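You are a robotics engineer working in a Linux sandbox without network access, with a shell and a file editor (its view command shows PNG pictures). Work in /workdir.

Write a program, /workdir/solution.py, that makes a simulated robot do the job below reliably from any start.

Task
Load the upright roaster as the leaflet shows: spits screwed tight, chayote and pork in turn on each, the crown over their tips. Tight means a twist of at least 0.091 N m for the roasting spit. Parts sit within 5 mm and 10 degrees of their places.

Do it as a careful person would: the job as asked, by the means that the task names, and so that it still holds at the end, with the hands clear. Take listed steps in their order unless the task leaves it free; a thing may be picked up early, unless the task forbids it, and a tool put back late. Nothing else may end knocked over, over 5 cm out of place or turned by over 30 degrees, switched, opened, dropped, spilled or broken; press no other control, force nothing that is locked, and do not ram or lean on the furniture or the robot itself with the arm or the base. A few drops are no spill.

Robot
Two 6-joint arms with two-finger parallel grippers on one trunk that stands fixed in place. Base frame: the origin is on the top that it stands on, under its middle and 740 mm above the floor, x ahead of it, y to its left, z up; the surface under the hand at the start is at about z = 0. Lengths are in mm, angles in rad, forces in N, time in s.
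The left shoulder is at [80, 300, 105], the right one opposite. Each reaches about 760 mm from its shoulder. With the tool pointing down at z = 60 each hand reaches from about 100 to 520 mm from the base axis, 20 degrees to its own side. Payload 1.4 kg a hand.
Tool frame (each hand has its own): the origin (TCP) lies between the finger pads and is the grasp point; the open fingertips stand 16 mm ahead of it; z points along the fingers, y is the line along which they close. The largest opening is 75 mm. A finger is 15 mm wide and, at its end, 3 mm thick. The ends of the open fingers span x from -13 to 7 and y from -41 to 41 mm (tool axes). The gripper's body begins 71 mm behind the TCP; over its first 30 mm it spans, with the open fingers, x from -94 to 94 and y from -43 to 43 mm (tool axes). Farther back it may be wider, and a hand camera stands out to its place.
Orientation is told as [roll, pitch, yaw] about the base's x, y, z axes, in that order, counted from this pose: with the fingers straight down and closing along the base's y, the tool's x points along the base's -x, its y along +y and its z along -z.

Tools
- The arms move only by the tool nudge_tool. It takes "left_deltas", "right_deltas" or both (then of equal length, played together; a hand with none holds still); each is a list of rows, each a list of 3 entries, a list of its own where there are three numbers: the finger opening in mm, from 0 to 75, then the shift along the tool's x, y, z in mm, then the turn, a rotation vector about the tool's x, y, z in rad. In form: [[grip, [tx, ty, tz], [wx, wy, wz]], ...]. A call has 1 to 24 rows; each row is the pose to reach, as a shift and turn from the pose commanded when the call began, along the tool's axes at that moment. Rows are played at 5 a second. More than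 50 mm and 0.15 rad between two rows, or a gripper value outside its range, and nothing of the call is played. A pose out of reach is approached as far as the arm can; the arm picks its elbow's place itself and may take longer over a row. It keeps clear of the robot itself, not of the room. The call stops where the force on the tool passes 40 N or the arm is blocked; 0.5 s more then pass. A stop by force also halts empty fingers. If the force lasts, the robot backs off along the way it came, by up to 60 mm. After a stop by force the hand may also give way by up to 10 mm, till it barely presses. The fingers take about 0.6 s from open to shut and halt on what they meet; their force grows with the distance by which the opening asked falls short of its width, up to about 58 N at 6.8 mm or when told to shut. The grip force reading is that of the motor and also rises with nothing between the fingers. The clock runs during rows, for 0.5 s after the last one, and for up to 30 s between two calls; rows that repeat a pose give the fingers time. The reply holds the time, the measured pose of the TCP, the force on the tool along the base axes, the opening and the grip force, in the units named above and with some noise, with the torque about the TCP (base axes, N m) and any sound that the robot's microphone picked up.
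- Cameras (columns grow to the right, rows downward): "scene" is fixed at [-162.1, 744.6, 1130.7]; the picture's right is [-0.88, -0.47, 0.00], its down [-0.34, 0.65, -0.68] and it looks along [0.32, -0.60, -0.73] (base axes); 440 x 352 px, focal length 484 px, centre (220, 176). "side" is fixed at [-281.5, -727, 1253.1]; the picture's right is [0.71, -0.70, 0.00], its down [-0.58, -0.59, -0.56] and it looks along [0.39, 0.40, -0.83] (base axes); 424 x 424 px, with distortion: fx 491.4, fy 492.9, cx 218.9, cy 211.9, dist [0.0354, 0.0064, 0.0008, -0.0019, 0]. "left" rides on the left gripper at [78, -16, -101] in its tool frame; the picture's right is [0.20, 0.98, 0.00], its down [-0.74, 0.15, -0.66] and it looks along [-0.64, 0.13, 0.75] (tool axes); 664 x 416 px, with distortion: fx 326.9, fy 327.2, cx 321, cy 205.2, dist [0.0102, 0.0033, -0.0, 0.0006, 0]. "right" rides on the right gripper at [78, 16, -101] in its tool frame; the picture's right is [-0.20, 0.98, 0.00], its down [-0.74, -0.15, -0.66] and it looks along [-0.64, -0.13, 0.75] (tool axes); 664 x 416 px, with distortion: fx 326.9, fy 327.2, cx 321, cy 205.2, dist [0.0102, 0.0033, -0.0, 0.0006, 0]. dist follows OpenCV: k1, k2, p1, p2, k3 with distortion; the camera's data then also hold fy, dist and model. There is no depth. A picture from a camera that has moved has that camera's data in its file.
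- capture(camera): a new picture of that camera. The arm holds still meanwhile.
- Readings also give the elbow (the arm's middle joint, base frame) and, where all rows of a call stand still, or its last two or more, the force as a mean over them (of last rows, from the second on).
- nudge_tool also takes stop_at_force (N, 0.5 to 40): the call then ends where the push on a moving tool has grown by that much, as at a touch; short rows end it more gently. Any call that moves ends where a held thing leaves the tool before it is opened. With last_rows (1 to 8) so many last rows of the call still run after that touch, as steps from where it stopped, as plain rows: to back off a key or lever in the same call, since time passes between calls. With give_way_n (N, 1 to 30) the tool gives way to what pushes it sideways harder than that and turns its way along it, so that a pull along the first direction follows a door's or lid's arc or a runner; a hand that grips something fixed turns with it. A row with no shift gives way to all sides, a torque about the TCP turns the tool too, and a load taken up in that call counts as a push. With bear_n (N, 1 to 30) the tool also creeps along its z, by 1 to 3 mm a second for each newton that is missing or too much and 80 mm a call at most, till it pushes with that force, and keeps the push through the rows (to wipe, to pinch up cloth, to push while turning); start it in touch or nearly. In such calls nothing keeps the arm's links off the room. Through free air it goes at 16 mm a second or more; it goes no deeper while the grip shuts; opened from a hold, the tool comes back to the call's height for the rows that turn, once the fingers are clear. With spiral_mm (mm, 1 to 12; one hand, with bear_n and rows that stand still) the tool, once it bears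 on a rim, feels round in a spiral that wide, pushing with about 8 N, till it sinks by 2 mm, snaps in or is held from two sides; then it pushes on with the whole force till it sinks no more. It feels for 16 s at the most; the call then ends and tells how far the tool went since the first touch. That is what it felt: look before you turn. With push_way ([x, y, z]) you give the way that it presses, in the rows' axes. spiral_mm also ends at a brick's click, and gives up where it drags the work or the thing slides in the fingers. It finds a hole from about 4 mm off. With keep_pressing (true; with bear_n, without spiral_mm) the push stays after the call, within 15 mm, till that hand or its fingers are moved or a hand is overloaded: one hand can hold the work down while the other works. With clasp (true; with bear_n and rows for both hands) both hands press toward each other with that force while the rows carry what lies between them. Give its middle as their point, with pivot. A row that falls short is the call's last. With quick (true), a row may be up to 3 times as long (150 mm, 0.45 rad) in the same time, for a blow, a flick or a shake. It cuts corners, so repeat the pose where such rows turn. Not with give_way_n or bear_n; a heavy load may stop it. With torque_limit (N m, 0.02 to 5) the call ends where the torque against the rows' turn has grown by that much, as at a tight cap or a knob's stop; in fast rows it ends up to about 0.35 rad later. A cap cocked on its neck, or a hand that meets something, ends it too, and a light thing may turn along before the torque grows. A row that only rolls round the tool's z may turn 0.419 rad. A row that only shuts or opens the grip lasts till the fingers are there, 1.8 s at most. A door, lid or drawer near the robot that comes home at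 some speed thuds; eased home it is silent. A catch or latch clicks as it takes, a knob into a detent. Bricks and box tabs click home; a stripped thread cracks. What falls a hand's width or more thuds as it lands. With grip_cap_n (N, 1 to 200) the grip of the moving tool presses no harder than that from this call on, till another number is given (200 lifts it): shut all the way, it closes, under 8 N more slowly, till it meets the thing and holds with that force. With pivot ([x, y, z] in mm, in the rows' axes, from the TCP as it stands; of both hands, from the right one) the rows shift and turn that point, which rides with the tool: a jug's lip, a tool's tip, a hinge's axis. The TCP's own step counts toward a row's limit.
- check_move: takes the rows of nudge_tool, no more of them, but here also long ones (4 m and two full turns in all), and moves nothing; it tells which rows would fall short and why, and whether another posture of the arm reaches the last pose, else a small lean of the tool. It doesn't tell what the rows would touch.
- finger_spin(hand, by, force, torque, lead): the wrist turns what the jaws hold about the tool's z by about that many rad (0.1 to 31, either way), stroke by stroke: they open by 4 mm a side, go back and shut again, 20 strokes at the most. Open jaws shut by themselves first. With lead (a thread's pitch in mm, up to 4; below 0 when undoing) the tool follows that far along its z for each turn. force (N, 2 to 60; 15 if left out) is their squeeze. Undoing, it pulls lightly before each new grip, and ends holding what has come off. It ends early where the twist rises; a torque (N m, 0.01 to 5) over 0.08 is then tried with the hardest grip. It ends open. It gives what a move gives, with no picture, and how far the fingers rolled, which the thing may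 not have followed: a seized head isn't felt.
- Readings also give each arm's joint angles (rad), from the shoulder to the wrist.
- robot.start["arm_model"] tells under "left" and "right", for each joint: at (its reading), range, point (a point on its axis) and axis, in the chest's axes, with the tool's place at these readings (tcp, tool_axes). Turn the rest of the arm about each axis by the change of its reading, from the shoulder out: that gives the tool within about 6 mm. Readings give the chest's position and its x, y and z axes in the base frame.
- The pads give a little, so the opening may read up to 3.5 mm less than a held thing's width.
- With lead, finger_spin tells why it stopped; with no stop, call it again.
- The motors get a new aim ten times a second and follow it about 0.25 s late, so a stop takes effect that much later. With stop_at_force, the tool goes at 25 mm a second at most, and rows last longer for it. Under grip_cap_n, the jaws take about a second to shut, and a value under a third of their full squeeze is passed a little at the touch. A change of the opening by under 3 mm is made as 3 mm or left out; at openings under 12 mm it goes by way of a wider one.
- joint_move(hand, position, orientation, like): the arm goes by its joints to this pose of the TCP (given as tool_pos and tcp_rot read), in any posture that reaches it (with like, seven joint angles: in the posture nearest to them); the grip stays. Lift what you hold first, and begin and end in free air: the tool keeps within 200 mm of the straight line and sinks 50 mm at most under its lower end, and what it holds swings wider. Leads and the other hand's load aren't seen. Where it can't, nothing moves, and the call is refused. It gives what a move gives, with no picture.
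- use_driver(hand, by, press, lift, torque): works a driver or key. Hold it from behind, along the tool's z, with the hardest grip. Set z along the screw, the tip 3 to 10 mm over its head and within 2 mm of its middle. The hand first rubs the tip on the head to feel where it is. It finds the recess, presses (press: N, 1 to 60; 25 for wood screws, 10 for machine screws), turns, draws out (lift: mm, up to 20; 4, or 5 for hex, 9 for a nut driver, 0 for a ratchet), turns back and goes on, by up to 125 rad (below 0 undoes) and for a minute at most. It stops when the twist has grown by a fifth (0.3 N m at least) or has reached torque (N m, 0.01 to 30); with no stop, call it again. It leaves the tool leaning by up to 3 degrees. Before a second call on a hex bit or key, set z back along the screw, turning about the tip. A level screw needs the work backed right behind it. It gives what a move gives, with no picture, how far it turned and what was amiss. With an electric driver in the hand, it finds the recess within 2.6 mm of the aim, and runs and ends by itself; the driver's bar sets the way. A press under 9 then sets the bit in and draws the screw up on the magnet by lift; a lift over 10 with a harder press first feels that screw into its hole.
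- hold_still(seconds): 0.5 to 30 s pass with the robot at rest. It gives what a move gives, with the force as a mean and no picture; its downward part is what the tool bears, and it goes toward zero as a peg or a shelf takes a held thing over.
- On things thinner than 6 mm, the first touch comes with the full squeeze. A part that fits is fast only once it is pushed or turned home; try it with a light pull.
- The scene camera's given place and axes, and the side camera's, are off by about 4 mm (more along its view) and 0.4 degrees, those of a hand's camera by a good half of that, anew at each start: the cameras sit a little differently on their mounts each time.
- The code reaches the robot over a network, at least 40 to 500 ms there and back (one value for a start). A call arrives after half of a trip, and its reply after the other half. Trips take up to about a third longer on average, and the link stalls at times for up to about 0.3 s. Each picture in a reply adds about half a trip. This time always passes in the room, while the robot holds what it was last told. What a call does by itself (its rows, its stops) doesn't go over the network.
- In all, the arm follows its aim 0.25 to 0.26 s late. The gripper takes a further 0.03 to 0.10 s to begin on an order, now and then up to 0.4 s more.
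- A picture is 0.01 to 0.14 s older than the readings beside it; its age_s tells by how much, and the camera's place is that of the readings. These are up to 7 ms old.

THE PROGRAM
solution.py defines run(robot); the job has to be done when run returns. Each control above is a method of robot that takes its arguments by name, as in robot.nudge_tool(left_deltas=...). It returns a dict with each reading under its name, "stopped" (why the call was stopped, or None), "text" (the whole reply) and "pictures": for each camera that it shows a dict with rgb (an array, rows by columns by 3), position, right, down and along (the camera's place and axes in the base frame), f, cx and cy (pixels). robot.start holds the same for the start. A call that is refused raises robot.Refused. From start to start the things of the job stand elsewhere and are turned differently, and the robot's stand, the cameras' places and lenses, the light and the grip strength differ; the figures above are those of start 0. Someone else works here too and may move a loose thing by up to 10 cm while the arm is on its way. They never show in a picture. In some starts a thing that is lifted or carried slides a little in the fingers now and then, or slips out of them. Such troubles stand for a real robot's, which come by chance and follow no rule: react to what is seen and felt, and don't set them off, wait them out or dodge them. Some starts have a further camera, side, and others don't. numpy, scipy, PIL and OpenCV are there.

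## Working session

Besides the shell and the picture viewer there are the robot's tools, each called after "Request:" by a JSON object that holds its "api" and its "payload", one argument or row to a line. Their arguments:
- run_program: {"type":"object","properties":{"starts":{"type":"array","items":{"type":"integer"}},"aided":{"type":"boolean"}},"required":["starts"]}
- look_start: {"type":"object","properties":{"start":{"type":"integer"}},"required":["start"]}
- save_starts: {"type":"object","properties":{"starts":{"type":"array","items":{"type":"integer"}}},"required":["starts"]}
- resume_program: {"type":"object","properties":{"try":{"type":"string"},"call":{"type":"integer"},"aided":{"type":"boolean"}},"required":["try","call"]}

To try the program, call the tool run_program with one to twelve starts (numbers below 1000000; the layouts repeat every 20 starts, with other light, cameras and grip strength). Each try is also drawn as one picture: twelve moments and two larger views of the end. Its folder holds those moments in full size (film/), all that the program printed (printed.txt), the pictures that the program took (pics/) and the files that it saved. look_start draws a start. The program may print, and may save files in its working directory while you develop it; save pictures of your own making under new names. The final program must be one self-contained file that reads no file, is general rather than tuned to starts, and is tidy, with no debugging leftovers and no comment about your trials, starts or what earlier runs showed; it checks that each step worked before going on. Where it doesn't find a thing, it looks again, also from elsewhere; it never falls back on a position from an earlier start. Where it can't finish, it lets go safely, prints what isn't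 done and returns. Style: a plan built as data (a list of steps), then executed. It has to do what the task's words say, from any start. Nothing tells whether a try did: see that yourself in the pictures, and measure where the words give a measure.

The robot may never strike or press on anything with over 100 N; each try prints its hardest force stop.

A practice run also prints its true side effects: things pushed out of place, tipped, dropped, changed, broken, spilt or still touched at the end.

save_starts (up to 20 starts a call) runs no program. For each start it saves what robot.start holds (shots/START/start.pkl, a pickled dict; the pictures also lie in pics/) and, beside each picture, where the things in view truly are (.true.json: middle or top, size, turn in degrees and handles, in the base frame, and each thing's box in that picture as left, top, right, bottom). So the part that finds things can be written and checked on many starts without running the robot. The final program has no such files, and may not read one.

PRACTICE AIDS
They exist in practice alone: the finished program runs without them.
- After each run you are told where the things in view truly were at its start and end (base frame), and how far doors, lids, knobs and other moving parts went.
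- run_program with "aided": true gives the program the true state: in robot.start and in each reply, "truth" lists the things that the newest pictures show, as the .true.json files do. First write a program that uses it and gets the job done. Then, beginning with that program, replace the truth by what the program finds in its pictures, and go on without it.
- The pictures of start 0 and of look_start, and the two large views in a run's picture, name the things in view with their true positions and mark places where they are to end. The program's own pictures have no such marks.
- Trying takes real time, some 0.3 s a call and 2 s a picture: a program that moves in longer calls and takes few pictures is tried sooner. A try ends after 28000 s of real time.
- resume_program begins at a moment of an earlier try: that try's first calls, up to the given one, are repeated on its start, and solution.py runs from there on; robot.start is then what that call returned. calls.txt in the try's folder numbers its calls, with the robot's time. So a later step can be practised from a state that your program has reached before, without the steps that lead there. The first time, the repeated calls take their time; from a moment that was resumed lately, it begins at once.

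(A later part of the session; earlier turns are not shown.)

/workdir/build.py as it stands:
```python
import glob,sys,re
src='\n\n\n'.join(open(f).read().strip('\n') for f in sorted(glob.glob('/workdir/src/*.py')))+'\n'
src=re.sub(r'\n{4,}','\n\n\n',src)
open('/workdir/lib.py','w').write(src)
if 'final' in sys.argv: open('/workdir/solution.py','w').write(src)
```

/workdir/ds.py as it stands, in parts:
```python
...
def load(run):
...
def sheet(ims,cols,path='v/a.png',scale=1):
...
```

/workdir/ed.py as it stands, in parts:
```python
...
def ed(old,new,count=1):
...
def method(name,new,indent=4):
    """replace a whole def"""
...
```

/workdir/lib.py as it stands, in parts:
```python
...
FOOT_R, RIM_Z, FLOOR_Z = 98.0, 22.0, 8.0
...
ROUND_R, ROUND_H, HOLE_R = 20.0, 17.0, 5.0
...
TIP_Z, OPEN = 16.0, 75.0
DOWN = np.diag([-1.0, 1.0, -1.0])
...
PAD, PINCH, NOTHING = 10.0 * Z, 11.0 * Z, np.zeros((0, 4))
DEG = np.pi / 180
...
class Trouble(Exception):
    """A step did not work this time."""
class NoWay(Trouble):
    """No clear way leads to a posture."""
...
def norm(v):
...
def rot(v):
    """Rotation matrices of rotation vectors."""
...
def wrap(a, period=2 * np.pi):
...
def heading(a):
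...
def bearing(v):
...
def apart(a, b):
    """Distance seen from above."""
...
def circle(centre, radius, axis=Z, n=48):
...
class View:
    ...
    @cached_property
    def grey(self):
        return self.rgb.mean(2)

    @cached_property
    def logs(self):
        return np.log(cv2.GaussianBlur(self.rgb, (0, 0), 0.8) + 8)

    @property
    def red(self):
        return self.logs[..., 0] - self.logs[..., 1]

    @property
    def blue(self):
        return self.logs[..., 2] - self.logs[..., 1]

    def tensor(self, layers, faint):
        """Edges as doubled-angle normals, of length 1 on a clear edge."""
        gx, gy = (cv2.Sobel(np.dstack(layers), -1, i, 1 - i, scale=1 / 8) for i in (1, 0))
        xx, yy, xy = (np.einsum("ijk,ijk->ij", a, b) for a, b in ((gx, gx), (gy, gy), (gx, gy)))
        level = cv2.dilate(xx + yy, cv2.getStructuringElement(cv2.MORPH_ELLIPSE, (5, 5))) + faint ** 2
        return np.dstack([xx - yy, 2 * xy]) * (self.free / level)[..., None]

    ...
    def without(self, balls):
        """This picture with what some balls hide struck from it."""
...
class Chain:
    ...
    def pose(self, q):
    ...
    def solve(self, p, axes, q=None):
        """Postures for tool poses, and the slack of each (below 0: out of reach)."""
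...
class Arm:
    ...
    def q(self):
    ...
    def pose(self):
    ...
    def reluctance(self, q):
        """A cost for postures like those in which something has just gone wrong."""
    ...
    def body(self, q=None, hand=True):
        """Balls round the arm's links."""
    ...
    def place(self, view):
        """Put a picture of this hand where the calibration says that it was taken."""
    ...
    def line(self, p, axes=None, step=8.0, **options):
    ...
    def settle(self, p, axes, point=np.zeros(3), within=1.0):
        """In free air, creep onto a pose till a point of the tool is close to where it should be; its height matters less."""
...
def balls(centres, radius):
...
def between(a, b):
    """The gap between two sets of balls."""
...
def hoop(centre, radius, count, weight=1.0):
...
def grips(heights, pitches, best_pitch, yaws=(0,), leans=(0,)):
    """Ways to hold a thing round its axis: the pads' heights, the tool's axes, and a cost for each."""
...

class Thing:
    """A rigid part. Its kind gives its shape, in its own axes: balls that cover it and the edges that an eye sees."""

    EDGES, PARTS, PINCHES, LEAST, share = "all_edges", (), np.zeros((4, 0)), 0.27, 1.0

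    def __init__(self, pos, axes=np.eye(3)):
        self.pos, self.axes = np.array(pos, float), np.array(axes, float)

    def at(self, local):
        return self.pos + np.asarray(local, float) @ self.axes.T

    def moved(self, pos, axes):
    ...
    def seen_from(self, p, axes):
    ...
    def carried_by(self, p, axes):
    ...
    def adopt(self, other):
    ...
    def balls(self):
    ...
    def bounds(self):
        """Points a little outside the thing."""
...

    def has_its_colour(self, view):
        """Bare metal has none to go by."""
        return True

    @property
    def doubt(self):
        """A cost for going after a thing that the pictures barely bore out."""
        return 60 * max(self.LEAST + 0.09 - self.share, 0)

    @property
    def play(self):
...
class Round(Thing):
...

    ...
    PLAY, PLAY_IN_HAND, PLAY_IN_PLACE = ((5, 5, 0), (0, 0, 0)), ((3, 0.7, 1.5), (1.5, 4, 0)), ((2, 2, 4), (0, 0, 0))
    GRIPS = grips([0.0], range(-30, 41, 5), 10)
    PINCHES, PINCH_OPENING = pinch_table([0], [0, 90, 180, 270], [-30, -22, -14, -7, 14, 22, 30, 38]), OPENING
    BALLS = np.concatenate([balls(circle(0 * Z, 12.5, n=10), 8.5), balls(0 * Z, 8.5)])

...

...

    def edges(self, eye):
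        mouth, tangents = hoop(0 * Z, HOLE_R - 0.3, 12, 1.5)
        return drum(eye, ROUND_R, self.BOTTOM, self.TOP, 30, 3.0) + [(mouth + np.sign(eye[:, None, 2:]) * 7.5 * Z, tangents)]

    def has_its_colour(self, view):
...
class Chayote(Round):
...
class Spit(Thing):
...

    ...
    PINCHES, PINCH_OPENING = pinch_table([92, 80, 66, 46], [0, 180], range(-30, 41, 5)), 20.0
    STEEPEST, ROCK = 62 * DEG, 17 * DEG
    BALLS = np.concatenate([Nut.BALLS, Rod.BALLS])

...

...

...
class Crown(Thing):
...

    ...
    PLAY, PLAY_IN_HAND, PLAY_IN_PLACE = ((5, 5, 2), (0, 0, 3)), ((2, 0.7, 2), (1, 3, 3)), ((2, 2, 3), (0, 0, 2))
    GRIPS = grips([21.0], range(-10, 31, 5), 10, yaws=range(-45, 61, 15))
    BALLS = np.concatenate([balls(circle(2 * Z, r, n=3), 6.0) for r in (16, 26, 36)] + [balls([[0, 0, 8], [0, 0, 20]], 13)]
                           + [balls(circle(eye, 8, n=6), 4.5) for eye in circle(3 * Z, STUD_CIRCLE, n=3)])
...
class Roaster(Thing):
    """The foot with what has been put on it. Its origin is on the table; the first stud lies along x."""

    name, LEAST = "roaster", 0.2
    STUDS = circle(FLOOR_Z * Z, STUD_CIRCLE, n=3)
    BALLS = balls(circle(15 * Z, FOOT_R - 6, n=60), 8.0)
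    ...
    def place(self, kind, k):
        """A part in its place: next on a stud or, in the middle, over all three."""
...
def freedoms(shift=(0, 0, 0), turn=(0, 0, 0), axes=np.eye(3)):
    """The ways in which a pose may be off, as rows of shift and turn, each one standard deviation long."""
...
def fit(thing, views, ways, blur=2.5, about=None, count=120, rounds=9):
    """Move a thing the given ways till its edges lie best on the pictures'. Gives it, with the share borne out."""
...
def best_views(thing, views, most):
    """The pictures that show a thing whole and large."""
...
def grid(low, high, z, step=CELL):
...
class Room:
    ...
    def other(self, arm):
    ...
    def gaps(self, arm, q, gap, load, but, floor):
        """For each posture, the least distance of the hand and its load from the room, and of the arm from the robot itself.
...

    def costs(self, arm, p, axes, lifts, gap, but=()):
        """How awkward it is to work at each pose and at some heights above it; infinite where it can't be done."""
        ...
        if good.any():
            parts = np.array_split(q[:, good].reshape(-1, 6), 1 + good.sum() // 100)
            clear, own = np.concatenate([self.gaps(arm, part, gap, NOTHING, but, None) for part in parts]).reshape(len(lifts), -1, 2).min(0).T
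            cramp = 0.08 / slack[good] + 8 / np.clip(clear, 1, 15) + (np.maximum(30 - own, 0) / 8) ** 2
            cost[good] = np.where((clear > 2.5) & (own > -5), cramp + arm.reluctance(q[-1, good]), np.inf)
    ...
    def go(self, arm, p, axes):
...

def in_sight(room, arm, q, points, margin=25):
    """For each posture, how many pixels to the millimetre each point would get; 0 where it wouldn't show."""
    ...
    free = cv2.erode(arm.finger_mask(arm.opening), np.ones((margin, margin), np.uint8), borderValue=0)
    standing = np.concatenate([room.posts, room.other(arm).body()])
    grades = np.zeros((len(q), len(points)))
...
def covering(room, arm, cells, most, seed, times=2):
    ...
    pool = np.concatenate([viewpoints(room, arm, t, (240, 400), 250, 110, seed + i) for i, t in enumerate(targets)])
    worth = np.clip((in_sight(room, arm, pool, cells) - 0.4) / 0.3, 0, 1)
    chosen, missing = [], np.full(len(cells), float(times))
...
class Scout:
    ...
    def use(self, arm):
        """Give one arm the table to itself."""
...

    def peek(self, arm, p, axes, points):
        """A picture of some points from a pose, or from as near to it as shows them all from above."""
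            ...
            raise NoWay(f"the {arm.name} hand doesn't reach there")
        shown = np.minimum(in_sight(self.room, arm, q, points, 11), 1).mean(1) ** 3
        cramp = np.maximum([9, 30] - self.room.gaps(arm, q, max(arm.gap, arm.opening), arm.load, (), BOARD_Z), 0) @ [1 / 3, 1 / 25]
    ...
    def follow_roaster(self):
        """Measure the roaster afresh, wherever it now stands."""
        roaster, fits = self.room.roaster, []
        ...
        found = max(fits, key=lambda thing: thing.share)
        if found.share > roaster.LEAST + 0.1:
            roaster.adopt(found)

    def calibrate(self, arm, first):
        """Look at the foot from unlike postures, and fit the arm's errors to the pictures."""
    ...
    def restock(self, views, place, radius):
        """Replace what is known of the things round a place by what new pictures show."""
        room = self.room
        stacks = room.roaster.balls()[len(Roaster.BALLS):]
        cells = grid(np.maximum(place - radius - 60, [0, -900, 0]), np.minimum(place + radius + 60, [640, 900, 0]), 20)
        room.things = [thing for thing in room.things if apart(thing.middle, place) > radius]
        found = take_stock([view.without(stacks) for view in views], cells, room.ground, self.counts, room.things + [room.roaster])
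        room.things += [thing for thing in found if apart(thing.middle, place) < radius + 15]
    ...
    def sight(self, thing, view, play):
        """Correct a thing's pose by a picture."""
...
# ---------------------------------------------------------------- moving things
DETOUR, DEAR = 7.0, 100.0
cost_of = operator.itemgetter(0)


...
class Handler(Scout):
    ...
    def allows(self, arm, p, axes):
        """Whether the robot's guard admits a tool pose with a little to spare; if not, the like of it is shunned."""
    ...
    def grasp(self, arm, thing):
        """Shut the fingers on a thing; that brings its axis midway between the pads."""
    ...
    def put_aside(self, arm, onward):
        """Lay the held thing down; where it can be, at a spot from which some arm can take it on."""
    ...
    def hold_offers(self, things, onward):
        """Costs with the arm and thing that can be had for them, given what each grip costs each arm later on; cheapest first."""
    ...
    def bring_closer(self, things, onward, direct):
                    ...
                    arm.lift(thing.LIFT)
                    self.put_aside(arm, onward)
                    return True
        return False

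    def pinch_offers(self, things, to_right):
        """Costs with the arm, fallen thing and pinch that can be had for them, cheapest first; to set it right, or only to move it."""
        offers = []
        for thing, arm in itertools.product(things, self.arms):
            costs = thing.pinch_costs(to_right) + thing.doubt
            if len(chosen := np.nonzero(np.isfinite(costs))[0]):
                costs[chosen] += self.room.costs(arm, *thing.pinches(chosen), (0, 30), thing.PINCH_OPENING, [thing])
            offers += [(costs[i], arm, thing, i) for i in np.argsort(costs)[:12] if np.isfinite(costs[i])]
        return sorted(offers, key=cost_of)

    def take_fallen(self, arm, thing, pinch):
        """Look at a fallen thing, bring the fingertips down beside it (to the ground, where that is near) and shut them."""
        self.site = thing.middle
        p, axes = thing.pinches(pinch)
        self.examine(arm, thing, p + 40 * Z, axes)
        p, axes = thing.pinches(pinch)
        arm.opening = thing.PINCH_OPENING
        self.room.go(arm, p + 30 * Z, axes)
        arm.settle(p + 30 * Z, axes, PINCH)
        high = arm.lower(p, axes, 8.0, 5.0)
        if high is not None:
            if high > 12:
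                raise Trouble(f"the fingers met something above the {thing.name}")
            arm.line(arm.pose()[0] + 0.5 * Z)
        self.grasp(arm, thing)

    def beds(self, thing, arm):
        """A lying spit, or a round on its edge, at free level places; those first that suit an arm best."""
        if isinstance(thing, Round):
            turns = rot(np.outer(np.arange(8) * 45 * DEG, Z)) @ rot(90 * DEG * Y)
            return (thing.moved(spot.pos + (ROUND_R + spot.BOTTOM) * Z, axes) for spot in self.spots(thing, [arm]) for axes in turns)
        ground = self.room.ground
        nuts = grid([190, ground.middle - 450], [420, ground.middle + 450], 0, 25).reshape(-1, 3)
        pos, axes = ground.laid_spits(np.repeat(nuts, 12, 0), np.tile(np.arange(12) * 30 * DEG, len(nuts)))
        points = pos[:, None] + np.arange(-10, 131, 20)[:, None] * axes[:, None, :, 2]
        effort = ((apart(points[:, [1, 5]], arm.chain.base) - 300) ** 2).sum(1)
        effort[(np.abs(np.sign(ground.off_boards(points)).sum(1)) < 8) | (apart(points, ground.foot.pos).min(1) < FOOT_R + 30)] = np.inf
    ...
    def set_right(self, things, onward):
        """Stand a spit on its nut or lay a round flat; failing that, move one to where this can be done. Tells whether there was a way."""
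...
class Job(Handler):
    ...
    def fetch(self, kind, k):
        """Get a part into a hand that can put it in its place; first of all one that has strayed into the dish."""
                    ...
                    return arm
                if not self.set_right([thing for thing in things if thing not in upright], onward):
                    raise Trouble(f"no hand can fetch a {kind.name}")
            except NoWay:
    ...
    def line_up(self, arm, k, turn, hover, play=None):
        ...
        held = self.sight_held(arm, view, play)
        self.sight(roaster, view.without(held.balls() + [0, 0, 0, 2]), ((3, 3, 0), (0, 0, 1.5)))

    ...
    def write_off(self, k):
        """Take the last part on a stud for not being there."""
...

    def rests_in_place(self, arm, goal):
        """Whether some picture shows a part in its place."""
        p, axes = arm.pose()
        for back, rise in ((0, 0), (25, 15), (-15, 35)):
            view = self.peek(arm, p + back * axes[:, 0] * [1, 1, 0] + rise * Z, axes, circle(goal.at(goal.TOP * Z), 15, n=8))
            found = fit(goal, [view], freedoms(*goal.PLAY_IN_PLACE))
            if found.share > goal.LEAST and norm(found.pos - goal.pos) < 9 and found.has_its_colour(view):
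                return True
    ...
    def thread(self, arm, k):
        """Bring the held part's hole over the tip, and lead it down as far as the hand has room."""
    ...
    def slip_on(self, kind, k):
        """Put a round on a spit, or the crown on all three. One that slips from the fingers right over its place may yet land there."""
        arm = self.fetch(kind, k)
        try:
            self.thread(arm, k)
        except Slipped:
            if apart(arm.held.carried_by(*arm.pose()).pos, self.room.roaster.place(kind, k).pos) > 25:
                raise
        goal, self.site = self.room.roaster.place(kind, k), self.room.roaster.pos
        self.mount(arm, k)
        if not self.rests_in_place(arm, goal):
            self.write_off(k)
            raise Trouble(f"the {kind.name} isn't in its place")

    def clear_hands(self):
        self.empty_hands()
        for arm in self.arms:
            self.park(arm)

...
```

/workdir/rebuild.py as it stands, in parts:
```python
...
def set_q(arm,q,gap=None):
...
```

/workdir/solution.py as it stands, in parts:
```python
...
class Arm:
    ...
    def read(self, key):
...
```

```bash
cd /workdir; cat runs/05[01]*/log.txt | grep -c "nudge"; cat runs/05[01]*/log.txt | grep "OFF" | sed 's/  */ /g' | cut -c1-150 | shuf -n 14 --random-source=solution.py; cat runs/05[01]*/log.txt | grep -c "OFF"; python3 - <<'E'
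import re,glob,numpy as np
E=[]
for f in glob.glob('/workdir/runs/05[01]*/log.txt'):
    L=open(f).read().splitlines(); inth=False
    for l in L:
        if '> thread' in l: inth=True
        if '> mount' in l or 'TROUBLE' in l: inth=False
        m=re.search(r'< settle \[\s*([-\d.]+)\s+([-\d.]+)\s+([-\d.]+)',l)
        if m and inth: E.append([float(x) for x in m.groups()])
E=np.array(E); print(len(E),np.percentile(E[:,2],[0,1,5,50,95,99,100]))
E
```

```text
10508
 941.9 OFF right [-6.2 -1.4 -0.6] dq [ 0.5 -0.3 0.5 0.3 -0.9 0.9] q [70.6 6. 93.5 74.6 90.1 5.5] slack 0.24
1702.7 OFF right [-1. 5.1 0.6] dq [ 0.2 0.4 -0.6 -0.4 -0.4 0.5] q [ 70.2 16.3 102.4 51.3 91. 11.3] slack 0.35
 693.1 OFF left [2.9 5.1 0.1] dq [-0.7 -0.7 1. -0.4 -0. -0.6] q [49.5 27.8 62.7 77.2 93.2 9. ] slack 0.09
1648.7 OFF right [-3.1 -1. -3.9] dq [-0.1 0.3 0.1 0.7 -0.5 0.4] q [39.3 30.3 64.9 58.1 91.2 6.4] slack 0.11
 965.8 OFF right [-5.9 3.7 -3.5] dq [ 0.8 -0. 0.7 -0.4 -0.7 0.8] q [ 44.5 14.3 89.6 73.3 86.8 -51.9] slack 0.25
 241.2 OFF right [-6. -0.8 -0.6] dq [ 0.6 -0.5 0.8 -0.1 -0.6 -0.2] q [ 61.9 5.3 96. 74.8 84.7 102.7] slack 0.18
1454.1 OFF left [-0.1 2.1 -5.1] dq [ 0.1 0.5 -0.5 1.4 0.5 -0.7] q [52.6 25.7 85.3 13.2 84.2 1. ] slack 0.23
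 311.8 OFF right [2.8 1.2 4.3] dq [-0. 0.4 -1.6 0.6 0.3 0.6] q [ 41.5 33.1 60.5 86.4 87.9 -103.8] slack 0.04
1455.3 OFF left [ 0.2 1.3 -5.1] dq [ 0.1 0.6 -0.6 1.2 0.6 -0.7] q [52.6 25.8 85.7 12.3 84.3 1.1] slack 0.23
1433.8 OFF left [-9.8 3. -3.1] dq [ 0.9 -1.7 3.1 -0.5 0.9 0.4] q [55. 36.4 54.7 47.3 89.5 1.5] slack 0.05
1171.7 OFF left [-6.8 0.3 -0.9] dq [ 0.4 -0.6 0.7 0.6 0.5 0.7] q [ 8.6 -2.4 122. 57.7 77.3 -81.5] slack 0.36
 345.4 OFF right [-5.2 -2.5 0.1] dq [ 0.3 -0.3 0.1 0.7 -1. 0.4] q [ 78.3 6.4 97.5 72.1 92.8 -100.5] slack 0.24
 824.0 OFF left [4.7 4.5 5.1] dq [-0.8 -0.2 -0.9 1.1 -0.1 -1.3] q [ 51.1 27.1 74.8 66.2 88.6 -19.4] slack 0.17
 838.1 OFF left [4.6 6.7 2.3] dq [-1. -1. 1. -0.2 -0. -1.1] q [ 61.9 34.9 74.9 73.2 105.6 -68.2] slack 0.16
356
215 [-3.4  -3.3  -2.5  -0.7   0.73  1.1   2.7 ]
```

```bash
cd /workdir; grep -n "isn't in its place" runs/046_start60/log.txt | head -1; n=$(grep -n "isn't in its place" runs/046_start60/log.txt | head -1 | cut -d: -f1); sed -n "$((n-62)),$((n-18))p" runs/046_start60/log.txt | sed 's/  */ /g' | cut -c1-190
```

```text
1642:1566.2 < slip_on TROUBLE the chayote round isn't in its place
1521.7 > take_hold left chayo@[232.4 293.4 15.2] tilt20 yaw-0 arr
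1521.7 > examine left chayo@[232.4 293.4 15.2] tilt20 yaw-0 [232.5 293.4 53.2] arr
1526.3 #751 nudge r 16 p [ 188.5 -489. 150.1] F [-0.2 2. -0.6] Tz -0.01 gap 52.9 0.0 
1526.3 > peek left [232.5 293.4 53.2] arr arr
1530.2 #752 nudge l 15 p [229. 293.6 51.3] F [1.3 0.4 1.3] Tz -0.03 gap 75.1 0.0 
1530.2 < peek view753 cpu0.3
1530.2 > sight chayo@[232.4 293.4 15.2] tilt20 yaw-0 view753 [[5,5,0],[0,0,0]]
1530.2 fit fits/753_084_chayo chayo@[231.7 294.6 15.2] tilt20 yaw-0 moved [-0.8 1.2 0. ] turn [0. 0. 0.] share 0.62 vs truth [ 2.7 5.6 -0.8] tilt22 yaw98
1531.7 #754 nudge l 3 p [228.8 294.1 51. ] F [ 1.1 0.7 -0.2] Tz -0.02 gap 54.0 0.0 
1531.7 > settle [231.7 294.6 53.2] arr [ 0. 0. 10.] 1.50
1532.7 #755 nudge l 2 p [230.6 296. 50.4] F [-0.6 -0.8 -0.3] Tz -0.02 gap 54.0 0.1 
1532.7 < settle [-0.5 -0.9 -0.6] cpu0.0
1532.7 > lower [231.7 294.6 25.2] arr 5.00 0.00 6.00
1534.4 #756 nudge l 5 {'stop_at_force': 9.0} p [229.1 295.4 28. ] F [0.2 0.4 0.9] Tz -0.04 gap 54.0 0.0 
1536.2 #757 nudge l 6 {'stop_at_force': 6.0} p [229.8 295.7 22.2] F [0.3 0.1 0.8] Tz -0.02 gap 54.0 0.0 
1536.2 > grasp left chayo@[231.7 294.6 15.2] tilt20 yaw-0
1539.0 #758 nudge l 6 {'grip_cap_n': 3} p [229.6 295.6 21.7] F [-0.6 -0.2 0.2] Tz -0.03 gap 38.9 4.6 
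1539.0 < take_hold [9,6] cpu0.7
1540.5 #759 nudge l 5 p [228.1 295. 46.3] F [ 0.5 -0.4 -0.7] Tz 0.03 gap 38.6 4.3 
1540.5 < fetch left cpu1.1
1540.5 > best_turn left 1
1540.5 < best_turn 14 cpu0.0
1540.5 > line_up left 1 14 66.00
1540.5 > peek left [ 307.9 -104.5 146.4] arr arr
1546.2 #760 nudge l 24 p [ 293.9 -118.8 166.9] F [-3.1 4.2 -2.6] Tz 0.04 gap 38.6 3.9 
1546.2 OFF left [-8.4 -3.8 0.2] dq [ 1. -1.3 2.4 -1.5 0.1 0.8] q [60.9 41.9 37.5 77.7 92.4 7.8] slack 0.15
1547.0 #761 joint l p [ 293.7 -119.4 167.3] F [ 0.7 -1.4 1.1] Tz 0.01 gap 38.6 3.7 
1548.0 #762 nudge l 2 p [ 302.7 -117.2 168.3] F [-2.6 4.7 -2.4] Tz 0.03 gap 38.6 4.0 
1548.0 < peek view763 cpu0.3
1548.0 > sight_held left view763 None
1548.0 fit fits/763_085_chayo chayo@[ 310.2 -109.7 155.6] tilt1 yaw-146 moved [-0. 0.5 1. ] turn [-0.7 0.1 -0. ] share 0.52 vs truth [ 3.2 1.3 -0.4] tilt0 yaw-51
1548.0 < sight_held chayo@[ 310.2 -109.7 155.6] tilt1 yaw-146 cpu0.1
1548.0 > sight roast@[ 339.1 -151.1 0. ] tilt0 yaw4 view763 [[3,3,0],[0,0,1.50]]
1548.0 fit fits/763_086_roast roast@[ 340.2 -149.6 0. ] tilt0 yaw4 moved [1.1 1.6 0. ] turn [0. 0. 0.1] share 0.55 vs truth [3.2 2.4 0. ] tilt0 yaw-86
1548.0 > settle [ 308.9 -103.6 141.4] arr [-1.1 0.3 7.7]
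1550.3 #764 nudge l 7 p [ 303. -114.1 145.2] F [ 2.1 -3.9 0.9] Tz 0.02 gap 38.6 4.0 
1550.3 < settle [-0.2 0.4 -1.5] cpu0.0
1550.3 > lower [ 308.9 -103.6 121.4] arr 20.00 0.00 5.00
1554.3 #765 nudge l 17 {'stop_at_force': 5.0} p [ 303. -114.5 124.9] F [ 3.2 -3.7 0.6] Tz 0.01 gap 38.6 4.0 
1554.3 > sight_held left view766
1554.3 fit fits/766_087_chayo chayo@[ 310.5 -105.5 112.5] tilt2 yaw-146 moved [-0.1 0.5 -0. ] turn [-1.9 -1.1 -0. ] share 0.49 vs truth [3.5 2.5 0.5] tilt2 yaw-51
1554.3 < sight_held chayo@[ 310.5 -105.5 112.5] tilt2 yaw-146 cpu0.1
1557.2 #767 nudge l 9 {'stop_at_force': 6} p [ 301.6 -115.9 86.1] F [ 0.6 -1.6 2.8] Tz 0.02 gap 38.9 4.5 
1557.2 > mount left 1
1558.4 #768 nudge l 2 {'grip_cap_n': 200} p [ 302.5 -116.2 86.2] F [-1.5 1.2 0.7] Tz 0.01 gap 52.9 0.0 
```

```bash
cd /workdir; cat > t83.py <<'E'
import warnings; warnings.filterwarnings('ignore')
import sys,time
from rebuild import *
def jobs():
    for r in ('058_start120','058_start126'):
        yield r,pickle.load(open(f'runs/{r}/job.pkl','rb'))
    for r in ('051_start82','051_start77'):
        f=sorted(glob.glob(f'runs/{r}/ck_*.pkl'))[8]; yield r,pickle.load(open(f,'rb'))[1]
def prepare(job,layers):
    ro=job.room.roaster; ro.stacks=tuple([Spit]+[Chayote]*layers for _ in range(3))+([],)
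    job.room.things=[t for t in job.room.things if not isinstance(t,Spit)]
    for a in job.arms: a.shunned=[]; a.held=None; set_q(a,a.parked,75)
    return ro
def rests(ro,edge,n,seed=0):
    ch=np.random.default_rng(seed); out=[]; fixed=ro.balls()[len(Roaster.BALLS):]
    while len(out)<n:
        p=ch.uniform(-80,80,2); 
        t=Chayote(ro.pos+[*p,FLOOR_Z+(ROUND_R if edge else ROUND_H/2)],rot(ch.uniform(0,6.28)*Z)@rot(89*DEG*Y*edge))
        b=t.balls()
        if (apart(b,ro.pos)+b[:,3]-np.clip(b[:,2]-FLOOR_Z,0,14)*.45).max()<85 and between(b,fixed)>0: out.append(t)
    return out
if __name__=='__main__':
  import matplotlib; matplotlib.use('Agg'); import matplotlib.pyplot as plt
E
python3 -c "import matplotlib" 2>&1; sed -i '/^if __name__/,$d' t83.py
cat > t84.py <<'E'
from t83 import *
ims=[]
for edge in (0,1):
  for name,job in jobs():
    ro=prepare(job,2); im=np.full((400,400,3),255,np.uint8); px=lambda p:(int(200-2*(p[1]-ro.pos[1])),int(200-2*(p[0]-ro.pos[0])))
    cv2.circle(im,(200,200),196,(0,0,0)); [cv2.circle(im,px(s),40,(0,0,0)) for s in ro.at(ro.STUDS)]; ok=[]; c=time.time()
    for t in rests(ro,edge,50):
        job.room.things.append(t)
        o=job.pinch_offers([t],True)+job.pinch_offers([t],False) if edge else job.hold_offers([t],dict.fromkeys(job.arms,0))
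        job.room.things.pop(); ok.append(bool(o)); col=(0,160,0) if o else (0,0,255)
        cv2.circle(im,px(t.pos),4,col,-1)
        if edge: d=np.cross(t.axes[:,2],Z)*8; cv2.line(im,px(t.pos-d),px(t.pos+d),col)
    print(name,ro.pos,edge,np.mean(ok),round(time.time()-c)); ims.append(im)
from ds import sheet; sheet(ims,4,'/tmp/m.png')
E
python3 t84.py
```

```text
Traceback (most recent call last):
  File "<string>", line 1, in <module>
    import matplotlib
ModuleNotFoundError: No module named 'matplotlib'
058_start120 [ 338.69 -151.81    0.  ] 0 0.0 10
058_start126 [340.73 -50.01   0.  ] 0 0.0 12
051_start82 [389.35  45.99   0.  ] 0 0.0 10
051_start77 [ 392.04 -103.87    0.  ] 0 0.0 9
058_start120 [ 338.69 -151.81    0.  ] 1 0.3 6
058_start126 [340.73 -50.01   0.  ] 1 0.32 7
051_start82 [389.35  45.99   0.  ] 1 0.14 6
051_start77 [ 392.04 -103.87    0.  ] 1 0.22 6
```

View /tmp/m.png

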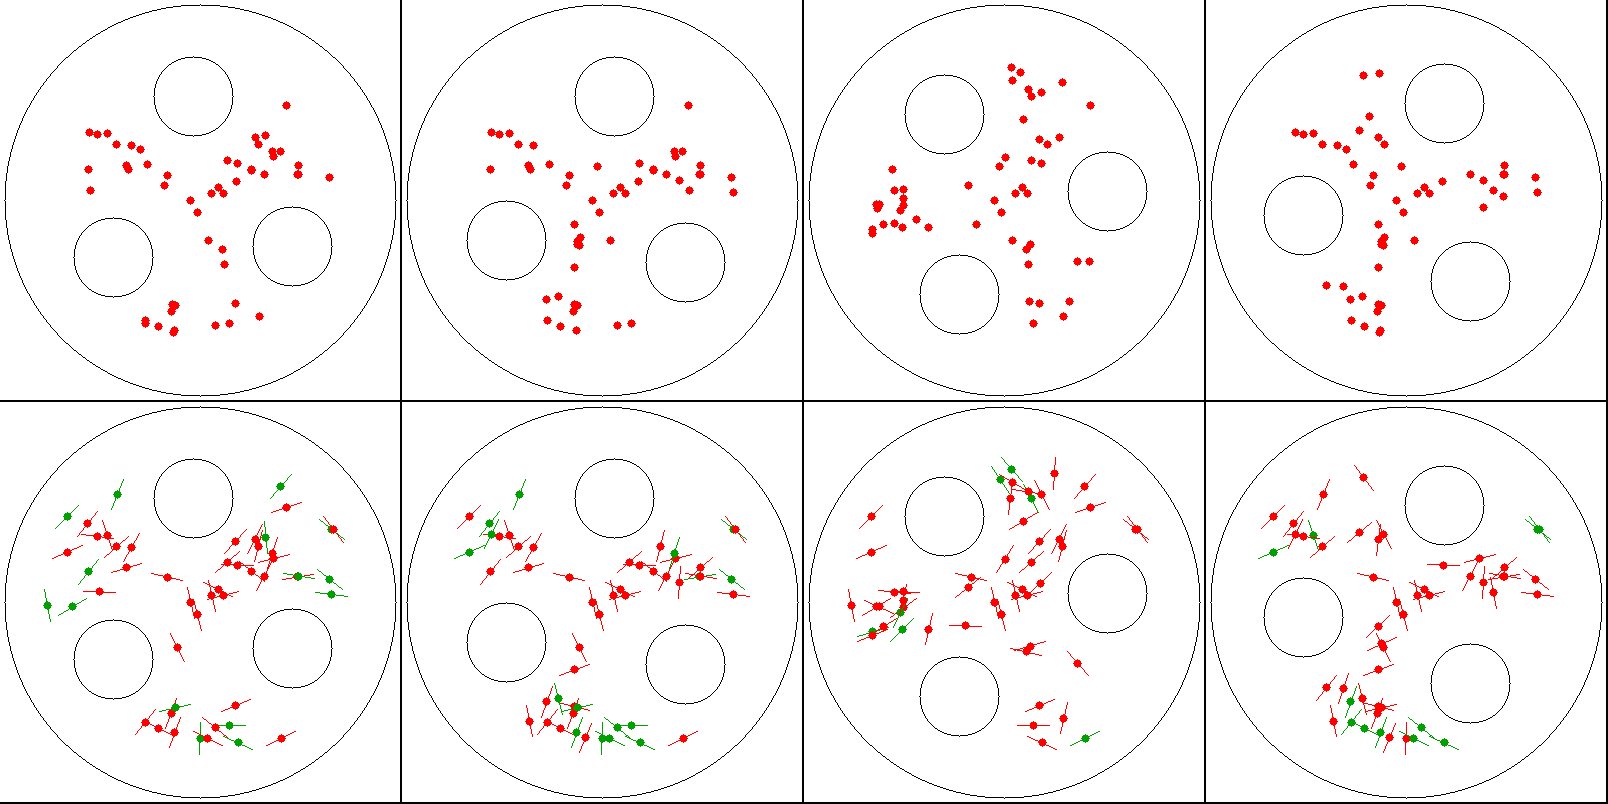

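```bash
cd /workdir; cat > t85.py <<'E'
from t83 import *
from ds import sheet
layers=int(sys.argv[1]); ims=[]
def search(job,t,edge,ch):
    best=(-99,)
    for arm in job.arms:
      for face in ((0,1) if edge else (0,)):
        def poses(x):
            # x: yaw,pitch,lean,dx,dz
            if face:
                a=bearing(t.axes[:,2])+np.pi/2+np.round(x[:,0]/np.pi)*np.pi+np.clip(wrap(x[:,0],np.pi),-.3,.3)
                axes=rot(a[:,None]*Z)@rot(np.clip(x[:,2:3],-.3,.3)*X)@rot(-x[:,1:2]*Y)@DOWN; c=t.pos+np.clip(x[:,3:4]*2,-14,14)*heading(a)+np.clip(x[:,4:5]*3,0,13)*Z
            elif edge:
                a=bearing(t.axes[:,2])+np.round(x[:,0]/np.pi)*np.pi+np.clip(wrap(x[:,0],np.pi),-.2,.2)
                axes=rot(a[:,None]*Z)@rot(np.clip(x[:,2:3],-.7,.7)*X)@rot(-x[:,1:2]*Y)@DOWN; c=t.pos+np.clip(x[:,3:4],-4,4)*heading(a)
            else:
                axes=rot(x[:,:1]*Z)@rot(np.clip(x[:,2:3],-.25,.25)*X)@rot(-x[:,1:2]*Y)@DOWN; c=t.pos+np.clip(x[:,3:4],-4,4)*heading(x[:,0])+np.clip(x[:,4:5],0,3)*Z
            return c-axes@PINCH,axes
        def score(x):
            p,axes=poses(x); q,s=arm.chain.solve(p,axes); r=np.full(len(x),-99.); m=s>0.02
            if m.any():
                g=job.room.gaps(arm,q[m],25 if face else 48,NOTHING,[t],None); r[m]=np.where(g[:,1]>-5,g[:,0],-99)
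            return r
        x=np.column_stack([ch.uniform(-np.pi,np.pi,400),ch.uniform(-.7,1,400),ch.uniform(-.3,.3,400),ch.uniform(-5,5,400),ch.uniform(0,4,400)])
        r=score(x)
        for it in range(4):
            top=np.argsort(-r)[:8]; y=np.repeat(x[top],12,0)+ch.normal(size=(96,5))*[.12,.12,.1,2,1.5]*.8**it
            x,r=np.concatenate([x[top],y]),np.concatenate([r[top],score(y)])
        i=np.argmax(r)
        if r[i]>best[0]: best=(r[i],arm.name,face,x[i])
    return best
for edge in (0,1):
  for name,job in list(jobs())[1:3]:
    ro=prepare(job,layers); im=np.full((400,400,3),255,np.uint8); px=lambda p:(int(200-2*(p[1]-ro.pos[1])),int(200-2*(p[0]-ro.pos[0])))
    cv2.circle(im,(200,200),196,(0,0,0)); [cv2.circle(im,px(s),40,(0,0,0)) for s in ro.at(ro.STUDS)]; ok=[]; c=time.time()
    for t in rests(ro,edge,30):
        b=search(job,t,edge,np.random.default_rng(0)); ok.append(b[0]); col=(0,160,0) if b[0]>2 else (0,160,255) if b[0]>-1 else (0,0,255)
        cv2.circle(im,px(t.pos),3,col,-1); cv2.putText(im,'%d'%round(b[0])+('f' if b[2] else '')+' %d'%(b[3][1]/DEG),px(t.pos),0,.35,col)
    ok=np.array(ok); print(name,edge,[(k,round((ok>k).mean(),2)) for k in (2,0,-3,-6)],round(time.time()-c)); ims.append(im)
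sheet(ims,4,f'/tmp/m{layers}.png')
E
(python3 t85.py 1 > /tmp/o1 & python3 t85.py 3 > /tmp/o3; wait); cat /tmp/o1 /tmp/o3; python3 -c "
import cv2,numpy as np; cv2.imwrite('/tmp/m.png',np.vstack([cv2.imread('/tmp/m1.png'),cv2.imread('/tmp/m3.png')]))"
```

```text
058_start126 0 [(2, np.float64(0.63)), (0, np.float64(0.73)), (-3, np.float64(0.83)), (-6, np.float64(1.0))] 10
051_start82 0 [(2, np.float64(0.63)), (0, np.float64(0.7)), (-3, np.float64(0.9)), (-6, np.float64(1.0))] 9
058_start126 1 [(2, np.float64(1.0)), (0, np.float64(1.0)), (-3, np.float64(1.0)), (-6, np.float64(1.0))] 19
051_start82 1 [(2, np.float64(1.0)), (0, np.float64(1.0)), (-3, np.float64(1.0)), (-6, np.float64(1.0))] 18
058_start126 0 [(2, np.float64(0.57)), (0, np.float64(0.7)), (-3, np.float64(0.8)), (-6, np.float64(0.93))] 12
051_start82 0 [(2, np.float64(0.43)), (0, np.float64(0.67)), (-3, np.float64(0.77)), (-6, np.float64(1.0))] 11
058_start126 1 [(2, np.float64(0.9)), (0, np.float64(1.0)), (-3, np.float64(1.0)), (-6, np.float64(1.0))] 21
051_start82 1 [(2, np.float64(0.87)), (0, np.float64(0.97)), (-3, np.float64(1.0)), (-6, np.float64(1.0))] 19
```

View /tmp/m.png

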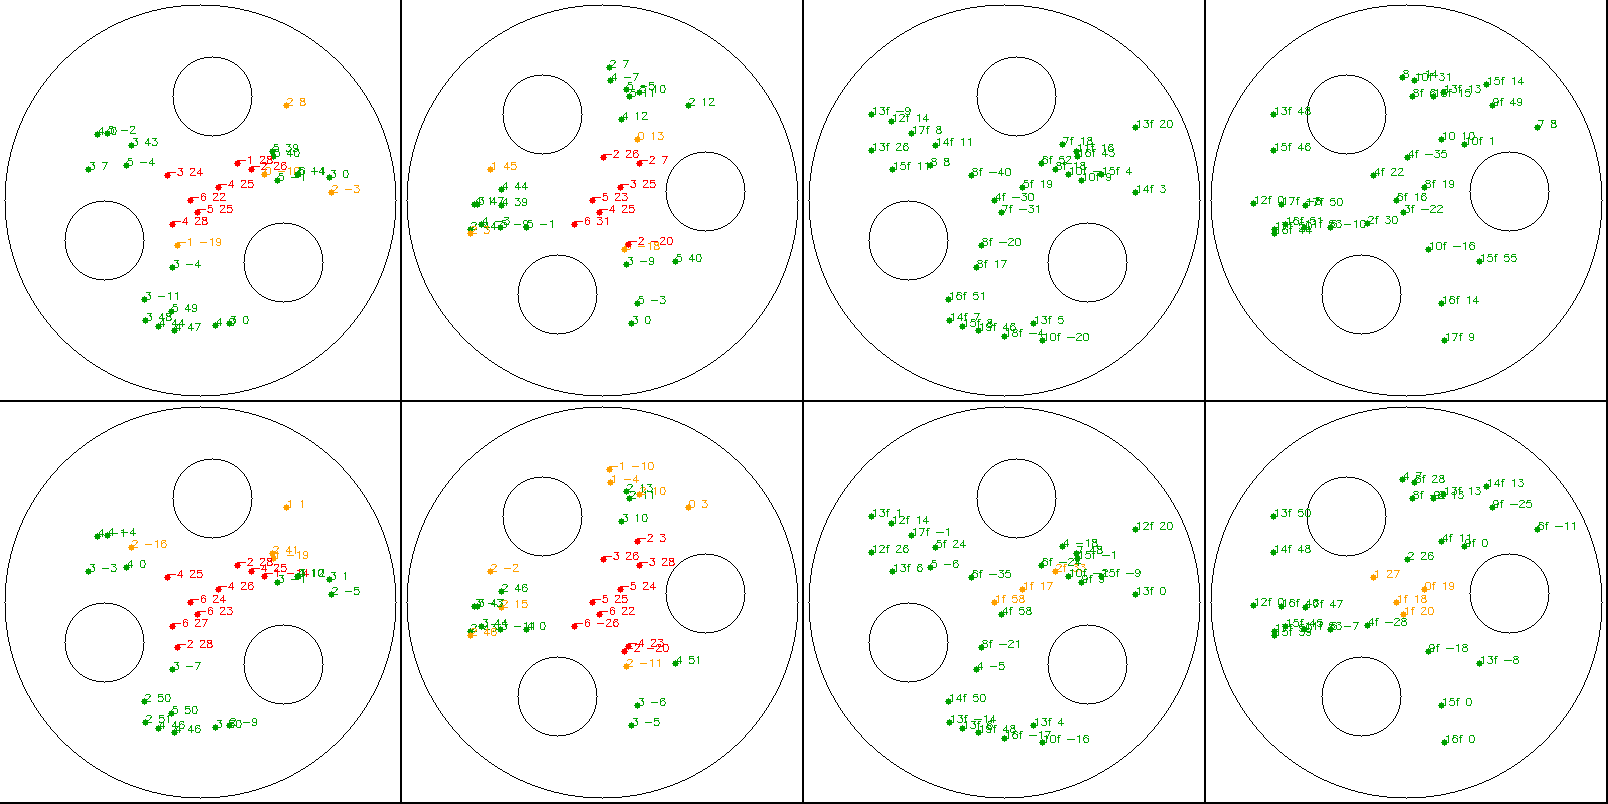

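```bash
cd /workdir; python3 - <<'E'
from ed import ed,method
# lower along any way
method('lower','''
    def lower(self, p, axes, early=6.0, beyond=6.0, force=8.0, up=Z):
        """Go down to a pose and a little beyond it, feeling for a touch. Tells how far above the pose it came; None without one.

        The joints' friction stops the hand too, but only a touch stops it twice at one height.
        """
        heights = [np.inf]
        while len(heights) < 10:
            far = (self.pose()[0] - p) @ up > early + 2 and len(heights) == 1
            if not (far and self.line(p + early * up, axes, step=5.0, rest=0, stop_at_force=force + 3)
                    or self.line(p - beyond * up, axes, step=1.2, stop_at_force=force)):
                return None
            heights.append((self.pose()[0] - p) @ up)
            if heights[-2] - heights[-1] < 1.0:
                break
        return heights[-1]
''')
# snatches
ed('''class Thing:
    """A rigid part.''','''class Snatch:
    """A family of fingertip grips for cramped places, each with a straight way out.

    Seven numbers pick one: the turn round the thing's axis, the closing line's slant, the swing about that line,
    the way out's angle to the fingers, and the shift of the pinched point.
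    """

    STEPS = np.array([7 * DEG, 5 * DEG, 7 * DEG, 10 * DEG, 2, 2, 2])

    def __init__(self, opening, slant, leeway, height, shifts):
        self.opening, self.slant, self.height = opening, slant * DEG, height
        self.limits = np.array([4, leeway * DEG, 4, 60 * DEG, *shifts])

    def poses(self, thing, x):
        """Tool poses, with the direction that leads out from each."""
        turn, slant, swing, away = np.moveaxis(x[..., :4, None], -2, 0)
        frame = thing.axes @ rot(turn * Z)
        axes = frame @ rot((self.slant + slant) * X) @ rot(swing * Y)
        point = thing.pos + np.einsum("...ij,...j->...i", frame, x[..., 4:] + self.height * Z)
        return point - axes @ PINCH, axes, -(axes @ rot(away * Y))[..., 2]


class Thing:
    """A rigid part.''')
ed('''EDGES, PARTS, PINCHES, LEAST, share = "all_edges", (), np.zeros((4, 0)), 0.27, 1.0''',
   '''EDGES, PARTS, PINCHES, SNATCHES, LEAST, share = "all_edges", (), np.zeros((4, 0)), (), 0.27, 1.0''')
ed('''    def has_its_colour(self, view):
        """Bare metal has none to go by."""
        return True
''','''    def has_its_colour(self, view):
        """Bare metal has none to go by."""
        return True

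    def shows_in(self, views):
        """Whether pictures show the thing where it should be; its height is the least sure."""
        found = fit(self, views, freedoms(*self.PLAY_IN_PLACE))
        coloured = np.mean([found.has_its_colour(view) for view in views]) > 0.5
        return found.share > self.LEAST and norm((found.pos - self.pos) / self.LEEWAY) < 1 and coloured
''')
ed('''    GRIPS = grips([0.0], range(-30, 41, 5), 10)
''','''    LEEWAY = 9, 9, 18
    GRIPS = grips([0.0], range(-30, 41, 5), 10)
    SNATCHES = Snatch(48.0, 0, 12, 0, (3, 0, 2.5)), Snatch(28.0, 90, 8, 0, (8, 8, 0)), Snatch(28.0, -90, 8, 0, (8, 8, 0))
''')
ed('''    STEEPEST, ROCK = 62 * DEG, 17 * DEG
''','''    SNATCHES = (Snatch(16.0, 0, 8, 76, (0, 0, 22)),)
    STEEPEST, ROCK = 62 * DEG, 17 * DEG
''')
ed('''    GRIPS = grips([21.0], range(-10, 31, 5), 10, yaws=range(-45, 61, 15))
''','''    LEEWAY = 9, 9, 9
    GRIPS = grips([21.0], range(-10, 31, 5), 10, yaws=range(-45, 61, 15))
''')
ed('''    def edges(self, eye):
        found = [hoop(RIM_Z * Z, FOOT_R, 90, 0.5)]''','''    @property
    def burden(self):
        """Balls round what stands in the dish."""
        return self.balls()[len(self.BALLS):]

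    def edges(self, eye):
        found = [hoop(RIM_Z * Z, FOOT_R, 90, 0.5)]''')
ed('''    name, LEAST = "roaster", 0.2
''','''    name, LEAST, PLAY = "roaster", 0.2, ((3, 3, 0), (0, 0, 1.5))
''')
ed('''[0, 0, 0, 2]), ((3, 3, 0), (0, 0, 1.5)))''','''[0, 0, 0, 2]), roaster.PLAY)''')
ed('''        stacks = room.roaster.balls()[len(Roaster.BALLS):]
''','')
ed('''[view.without(stacks) for view in views], cells, room.ground, self.counts, room.things + [room.roaster])''',
   '''views, cells, room.ground, self.counts, room.things + [room.roaster])''')
ed('''        room = self.room
        cells = grid(np.maximum(place''','''        room = self.room
        views = [view.without(room.roaster.burden) for view in views]
        cells = grid(np.maximum(place''')
# screens
ed('def in_sight(room, arm, q, points, margin=25):','def in_sight(room, arm, q, points, margin=25, screens=NOTHING):')
ed('standing = np.concatenate([room.posts, room.other(arm).body()])','standing = np.concatenate([room.posts, room.other(arm).body(), screens])')
ed('(in_sight(room, arm, pool, cells) - 0.4)','(in_sight(room, arm, pool, cells, screens=room.roaster.burden) - 0.4)')
ed('def peek(self, arm, p, axes, points):','def peek(self, arm, p, axes, points, screens=NOTHING):')
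ed('in_sight(self.room, arm, q, points, 11)','in_sight(self.room, arm, q, points, 11, screens)')
# room
ed('''    def costs(self, arm, p, axes, lifts, gap, but=()):''','''    def gaps_at_work(self, arm, q, gap, but):
        """The two gaps of a hand at work, each the least over the first axis of some postures."""
        parts = np.array_split(q.reshape(-1, 6), 1 + q.size // 1500)
        return np.concatenate([self.gaps(arm, part, gap, NOTHING, but, None) for part in parts]).reshape(len(q), -1, 2).min(0).T

    def costs(self, arm, p, axes, lifts, gap, but=()):''')
ed('''            parts = np.array_split(q[:, good].reshape(-1, 6), 1 + good.sum() // 100)
            clear, own = np.concatenate([self.gaps(arm, part, gap, NOTHING, but, None) for part in parts]).reshape(len(lifts), -1, 2).min(0).T
''','''            clear, own = self.gaps_at_work(arm, q[:, good], gap, but)
''')
# follow_roaster gives its pictures
ed('''"""Measure the roaster afresh, wherever it now stands."""''','''"""Measure the roaster afresh, wherever it now stands. Gives the pictures."""''')
ed('''        if found.share > roaster.LEAST + 0.1:
            roaster.adopt(found)
''','''        if found.share > roaster.LEAST + 0.1:
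            roaster.adopt(found)
        return views
''')
ed('''DETOUR, DEAR = 7.0, 100.0
''','''DETOUR, DEAR = 7.0, 100.0
WAY_OUT = np.array([0.0, 6, 14, 25, 40, 60, 85])
''')
ed('''                self.put_aside(arm, onward)
                return True
        return False


# ---------------------------------------------------------------- loading the roaster''','''                self.put_aside(arm, onward)
                return True
        return False

    def snatch_costs(self, arm, thing, snatch, x):
        """For each snatch, by how many millimetres the hand and the thing come closer to something than they should."""
        p, axes, out = snatch.poses(thing, x)
        shifts, cost = WAY_OUT[:, None, None] * out, np.full(len(x), np.inf)
        q, slack = arm.chain.solve(p + shifts, axes)
        good = (slack.min(0) > 0.02) & (out[:, 2] > 0.5)
        if good.any():
            clear, own = self.room.gaps_at_work(arm, q[:, good], snatch.opening, [thing])
            clutter = self.room.clutter([thing])
            clutter = clutter[apart(clutter, thing.middle) < 130]
            rub = np.array([between(thing.balls() + np.pad(s, ((0, 0), (0, 1)))[:, None], clutter) for s in shifts[:, good]])
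            lack = np.max([8 - clear, -own, min(rub[0, 0], 0) + 3 - rub.min(0)], 0)
            cost[good] = np.maximum(lack, 0) + arm.reluctance(q[0, good]) / 3 + 0.02 / slack[:, good].min(0) + 1 + axes[good, 2, 2]
        return cost

    def best_snatch(self, arm, thing, snatch, near=None):
        """Search a family of snatches, or round one of them. Gives the least cost, and the numbers that go with it."""
        chance = np.random.default_rng(next(self.seed))
        x = chance.uniform(-1, 1, (3000, 7)) * snatch.limits
        _, axes, out = snatch.poses(thing, x)
        x = x[(axes[:, 2, 2] < -0.5) & (out[:, 2] > 0.5)][:400] if near is None else near[None]
        for scale in 0.8 ** np.arange(6):
            if not np.isfinite(costs := self.snatch_costs(arm, thing, snatch, x)).any():
                return np.inf, None
            best = x[np.argsort(costs)[:6]]
            x = best[chance.choice(len(best), 70)] + scale * snatch.STEPS * chance.normal(size=(70, 7))
            x = np.concatenate([best, x.clip(-snatch.limits, snatch.limits)])
        return costs.min(), best[0]

    def pry_out(self, things, onward):
        """Draw a thing out of a place too cramped for the usual grips, and lay it aside. Tells whether there was a way."""
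        offers = [(*self.best_snatch(arm, thing, snatch), arm, thing, snatch)
                  for thing in things[:3] for snatch in thing.SNATCHES for arm in self.arms]
        if not offers or min(offers, key=cost_of)[0] > 19:
            return False
        _, x, arm, thing, snatch = min(offers, key=cost_of)
        roaster, self.site, arm.opening = self.room.roaster, thing.middle, OPEN
        p, axes, out = snatch.poses(thing, x)
        view = self.peek(self.use(arm), p + WAY_OUT[-1] * out, axes, thing.bounds(), roaster.burden)
        if apart(thing.middle, roaster.pos) < FOOT_R + 30:
            local = thing.seen_from(roaster.pos, roaster.axes)
            self.sight(roaster, view, roaster.PLAY)
            thing.adopt(local.carried_by(roaster.pos, roaster.axes))
        in_front = norm(roaster.burden[:, :3] - view.pos) < norm(thing.middle - view.pos)
        self.sight(thing, view.without(roaster.burden[in_front]), np.multiply(thing.play, 0.6))
        _, x = self.best_snatch(arm, thing, snatch, x)
        if x is None or not self.allows(arm, *snatch.poses(thing, x)[:2]):
            raise NoWay(f"the {arm.name} hand doesn't get at the {thing.name}")
        p, axes, out = snatch.poses(thing, x)
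        arm.opening = snatch.opening
        self.room.go(arm, p + WAY_OUT[-1] * out, axes)
        arm.settle(p + WAY_OUT[-1] * out, axes, PINCH, 1.5)
        try:
            for height in (40.0, 22.0, 0.0):
                if (short := arm.lower(p + height * out, axes, 5.0, 0.0, 6.0, out)) is not None and height + short > 6:
                    raise Trouble(f"the hand met something on its way to the {thing.name}")
                if height:
                    arm.settle(p + height * out, axes, PINCH)
            self.grasp(arm, thing)
        finally:
            arm.line(p + WAY_OUT[-1] * out, axes, step=4.0)
        self.put_aside(arm, onward)
        return True


# ---------------------------------------------------------------- loading the roaster''')
ed('''                if not self.set_right([thing for thing in things if thing not in upright], onward):
''','''                if not (self.set_right([thing for thing in things if thing not in upright], onward) or self.pry_out(things, onward)):
''')
method('rests_in_place','''
    def rests_in_place(self, arm, goal):
        """Whether some picture from close by shows a part in its place."""
        p, axes = arm.pose()
        places = (p + back * axes[:, 0] * [1, 1, 0] + rise * Z for back, rise in ((0, 0), (25, 15), (-15, 35)))
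        return any(goal.shows_in([self.peek(arm, place, axes, circle(goal.at(goal.TOP * Z), 15, n=8))]) for place in places)
''')
ed('''        if not self.rests_in_place(arm, goal):
            self.write_off(k)
            raise Trouble(f"the {kind.name} isn't in its place")
''','''        if not self.rests_in_place(arm, goal):
            local = goal.seen_from(roaster.pos, roaster.axes)
            views = self.follow_roaster()
            goal = local.carried_by(roaster.pos, roaster.axes)
            if not ((views := best_views(goal, views, 3)) and goal.shows_in(views)):
                self.write_off(k)
                raise Trouble(f"the {kind.name} isn't in its place")
''')
ed('''        arm = self.fetch(kind, k)
        try:
            self.thread(arm, k)
        except Slipped:
            if apart(arm.held.carried_by(*arm.pose()).pos, self.room.roaster.place(kind, k).pos) > 25:
                raise
        goal, self.site = self.room.roaster.place(kind, k), self.room.roaster.pos
''','''        arm, roaster = self.fetch(kind, k), self.room.roaster
        try:
            self.thread(arm, k)
        except Slipped:
            if apart(arm.held.carried_by(*arm.pose()).pos, roaster.place(kind, k).pos) > 25:
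                raise
        goal, self.site = roaster.place(kind, k), roaster.pos
''')
E
python3 build.py; python3 -c "import lib"; grep -n "def slip_on" -A 24 lib.py
```

```text
2299:    def slip_on(self, kind, k):
2300-        """Put a round on a spit, or the crown on all three. One that slips from the fingers right over its place may yet land there."""
2301-        arm, roaster = self.fetch(kind, k), self.room.roaster
2302-        try:
2303-            self.thread(arm, k)
2304-        except Slipped:
2305-            if apart(arm.held.carried_by(*arm.pose()).pos, roaster.place(kind, k).pos) > 25:
2306-                raise
2307-        goal, self.site = roaster.place(kind, k), roaster.pos
2308-        self.mount(arm, k)
2309-        if not self.rests_in_place(arm, goal):
2310-            local = goal.seen_from(roaster.pos, roaster.axes)
2311-            views = self.follow_roaster()
2312-            goal = local.carried_by(roaster.pos, roaster.axes)
2313-            if not ((views := best_views(goal, views, 3)) and goal.shows_in(views)):
2314-                self.write_off(k)
2315-                raise Trouble(f"the {kind.name} isn't in its place")
2316-
2317-    def clear_hands(self):
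2318-        self.empty_hands()
2319-        for arm in self.arms:
2320-            self.park(arm)
2321-
2322-    def recover(self):
2323-        """After a failed step: put down what is held, and look afresh at where the hand was at work."""
```

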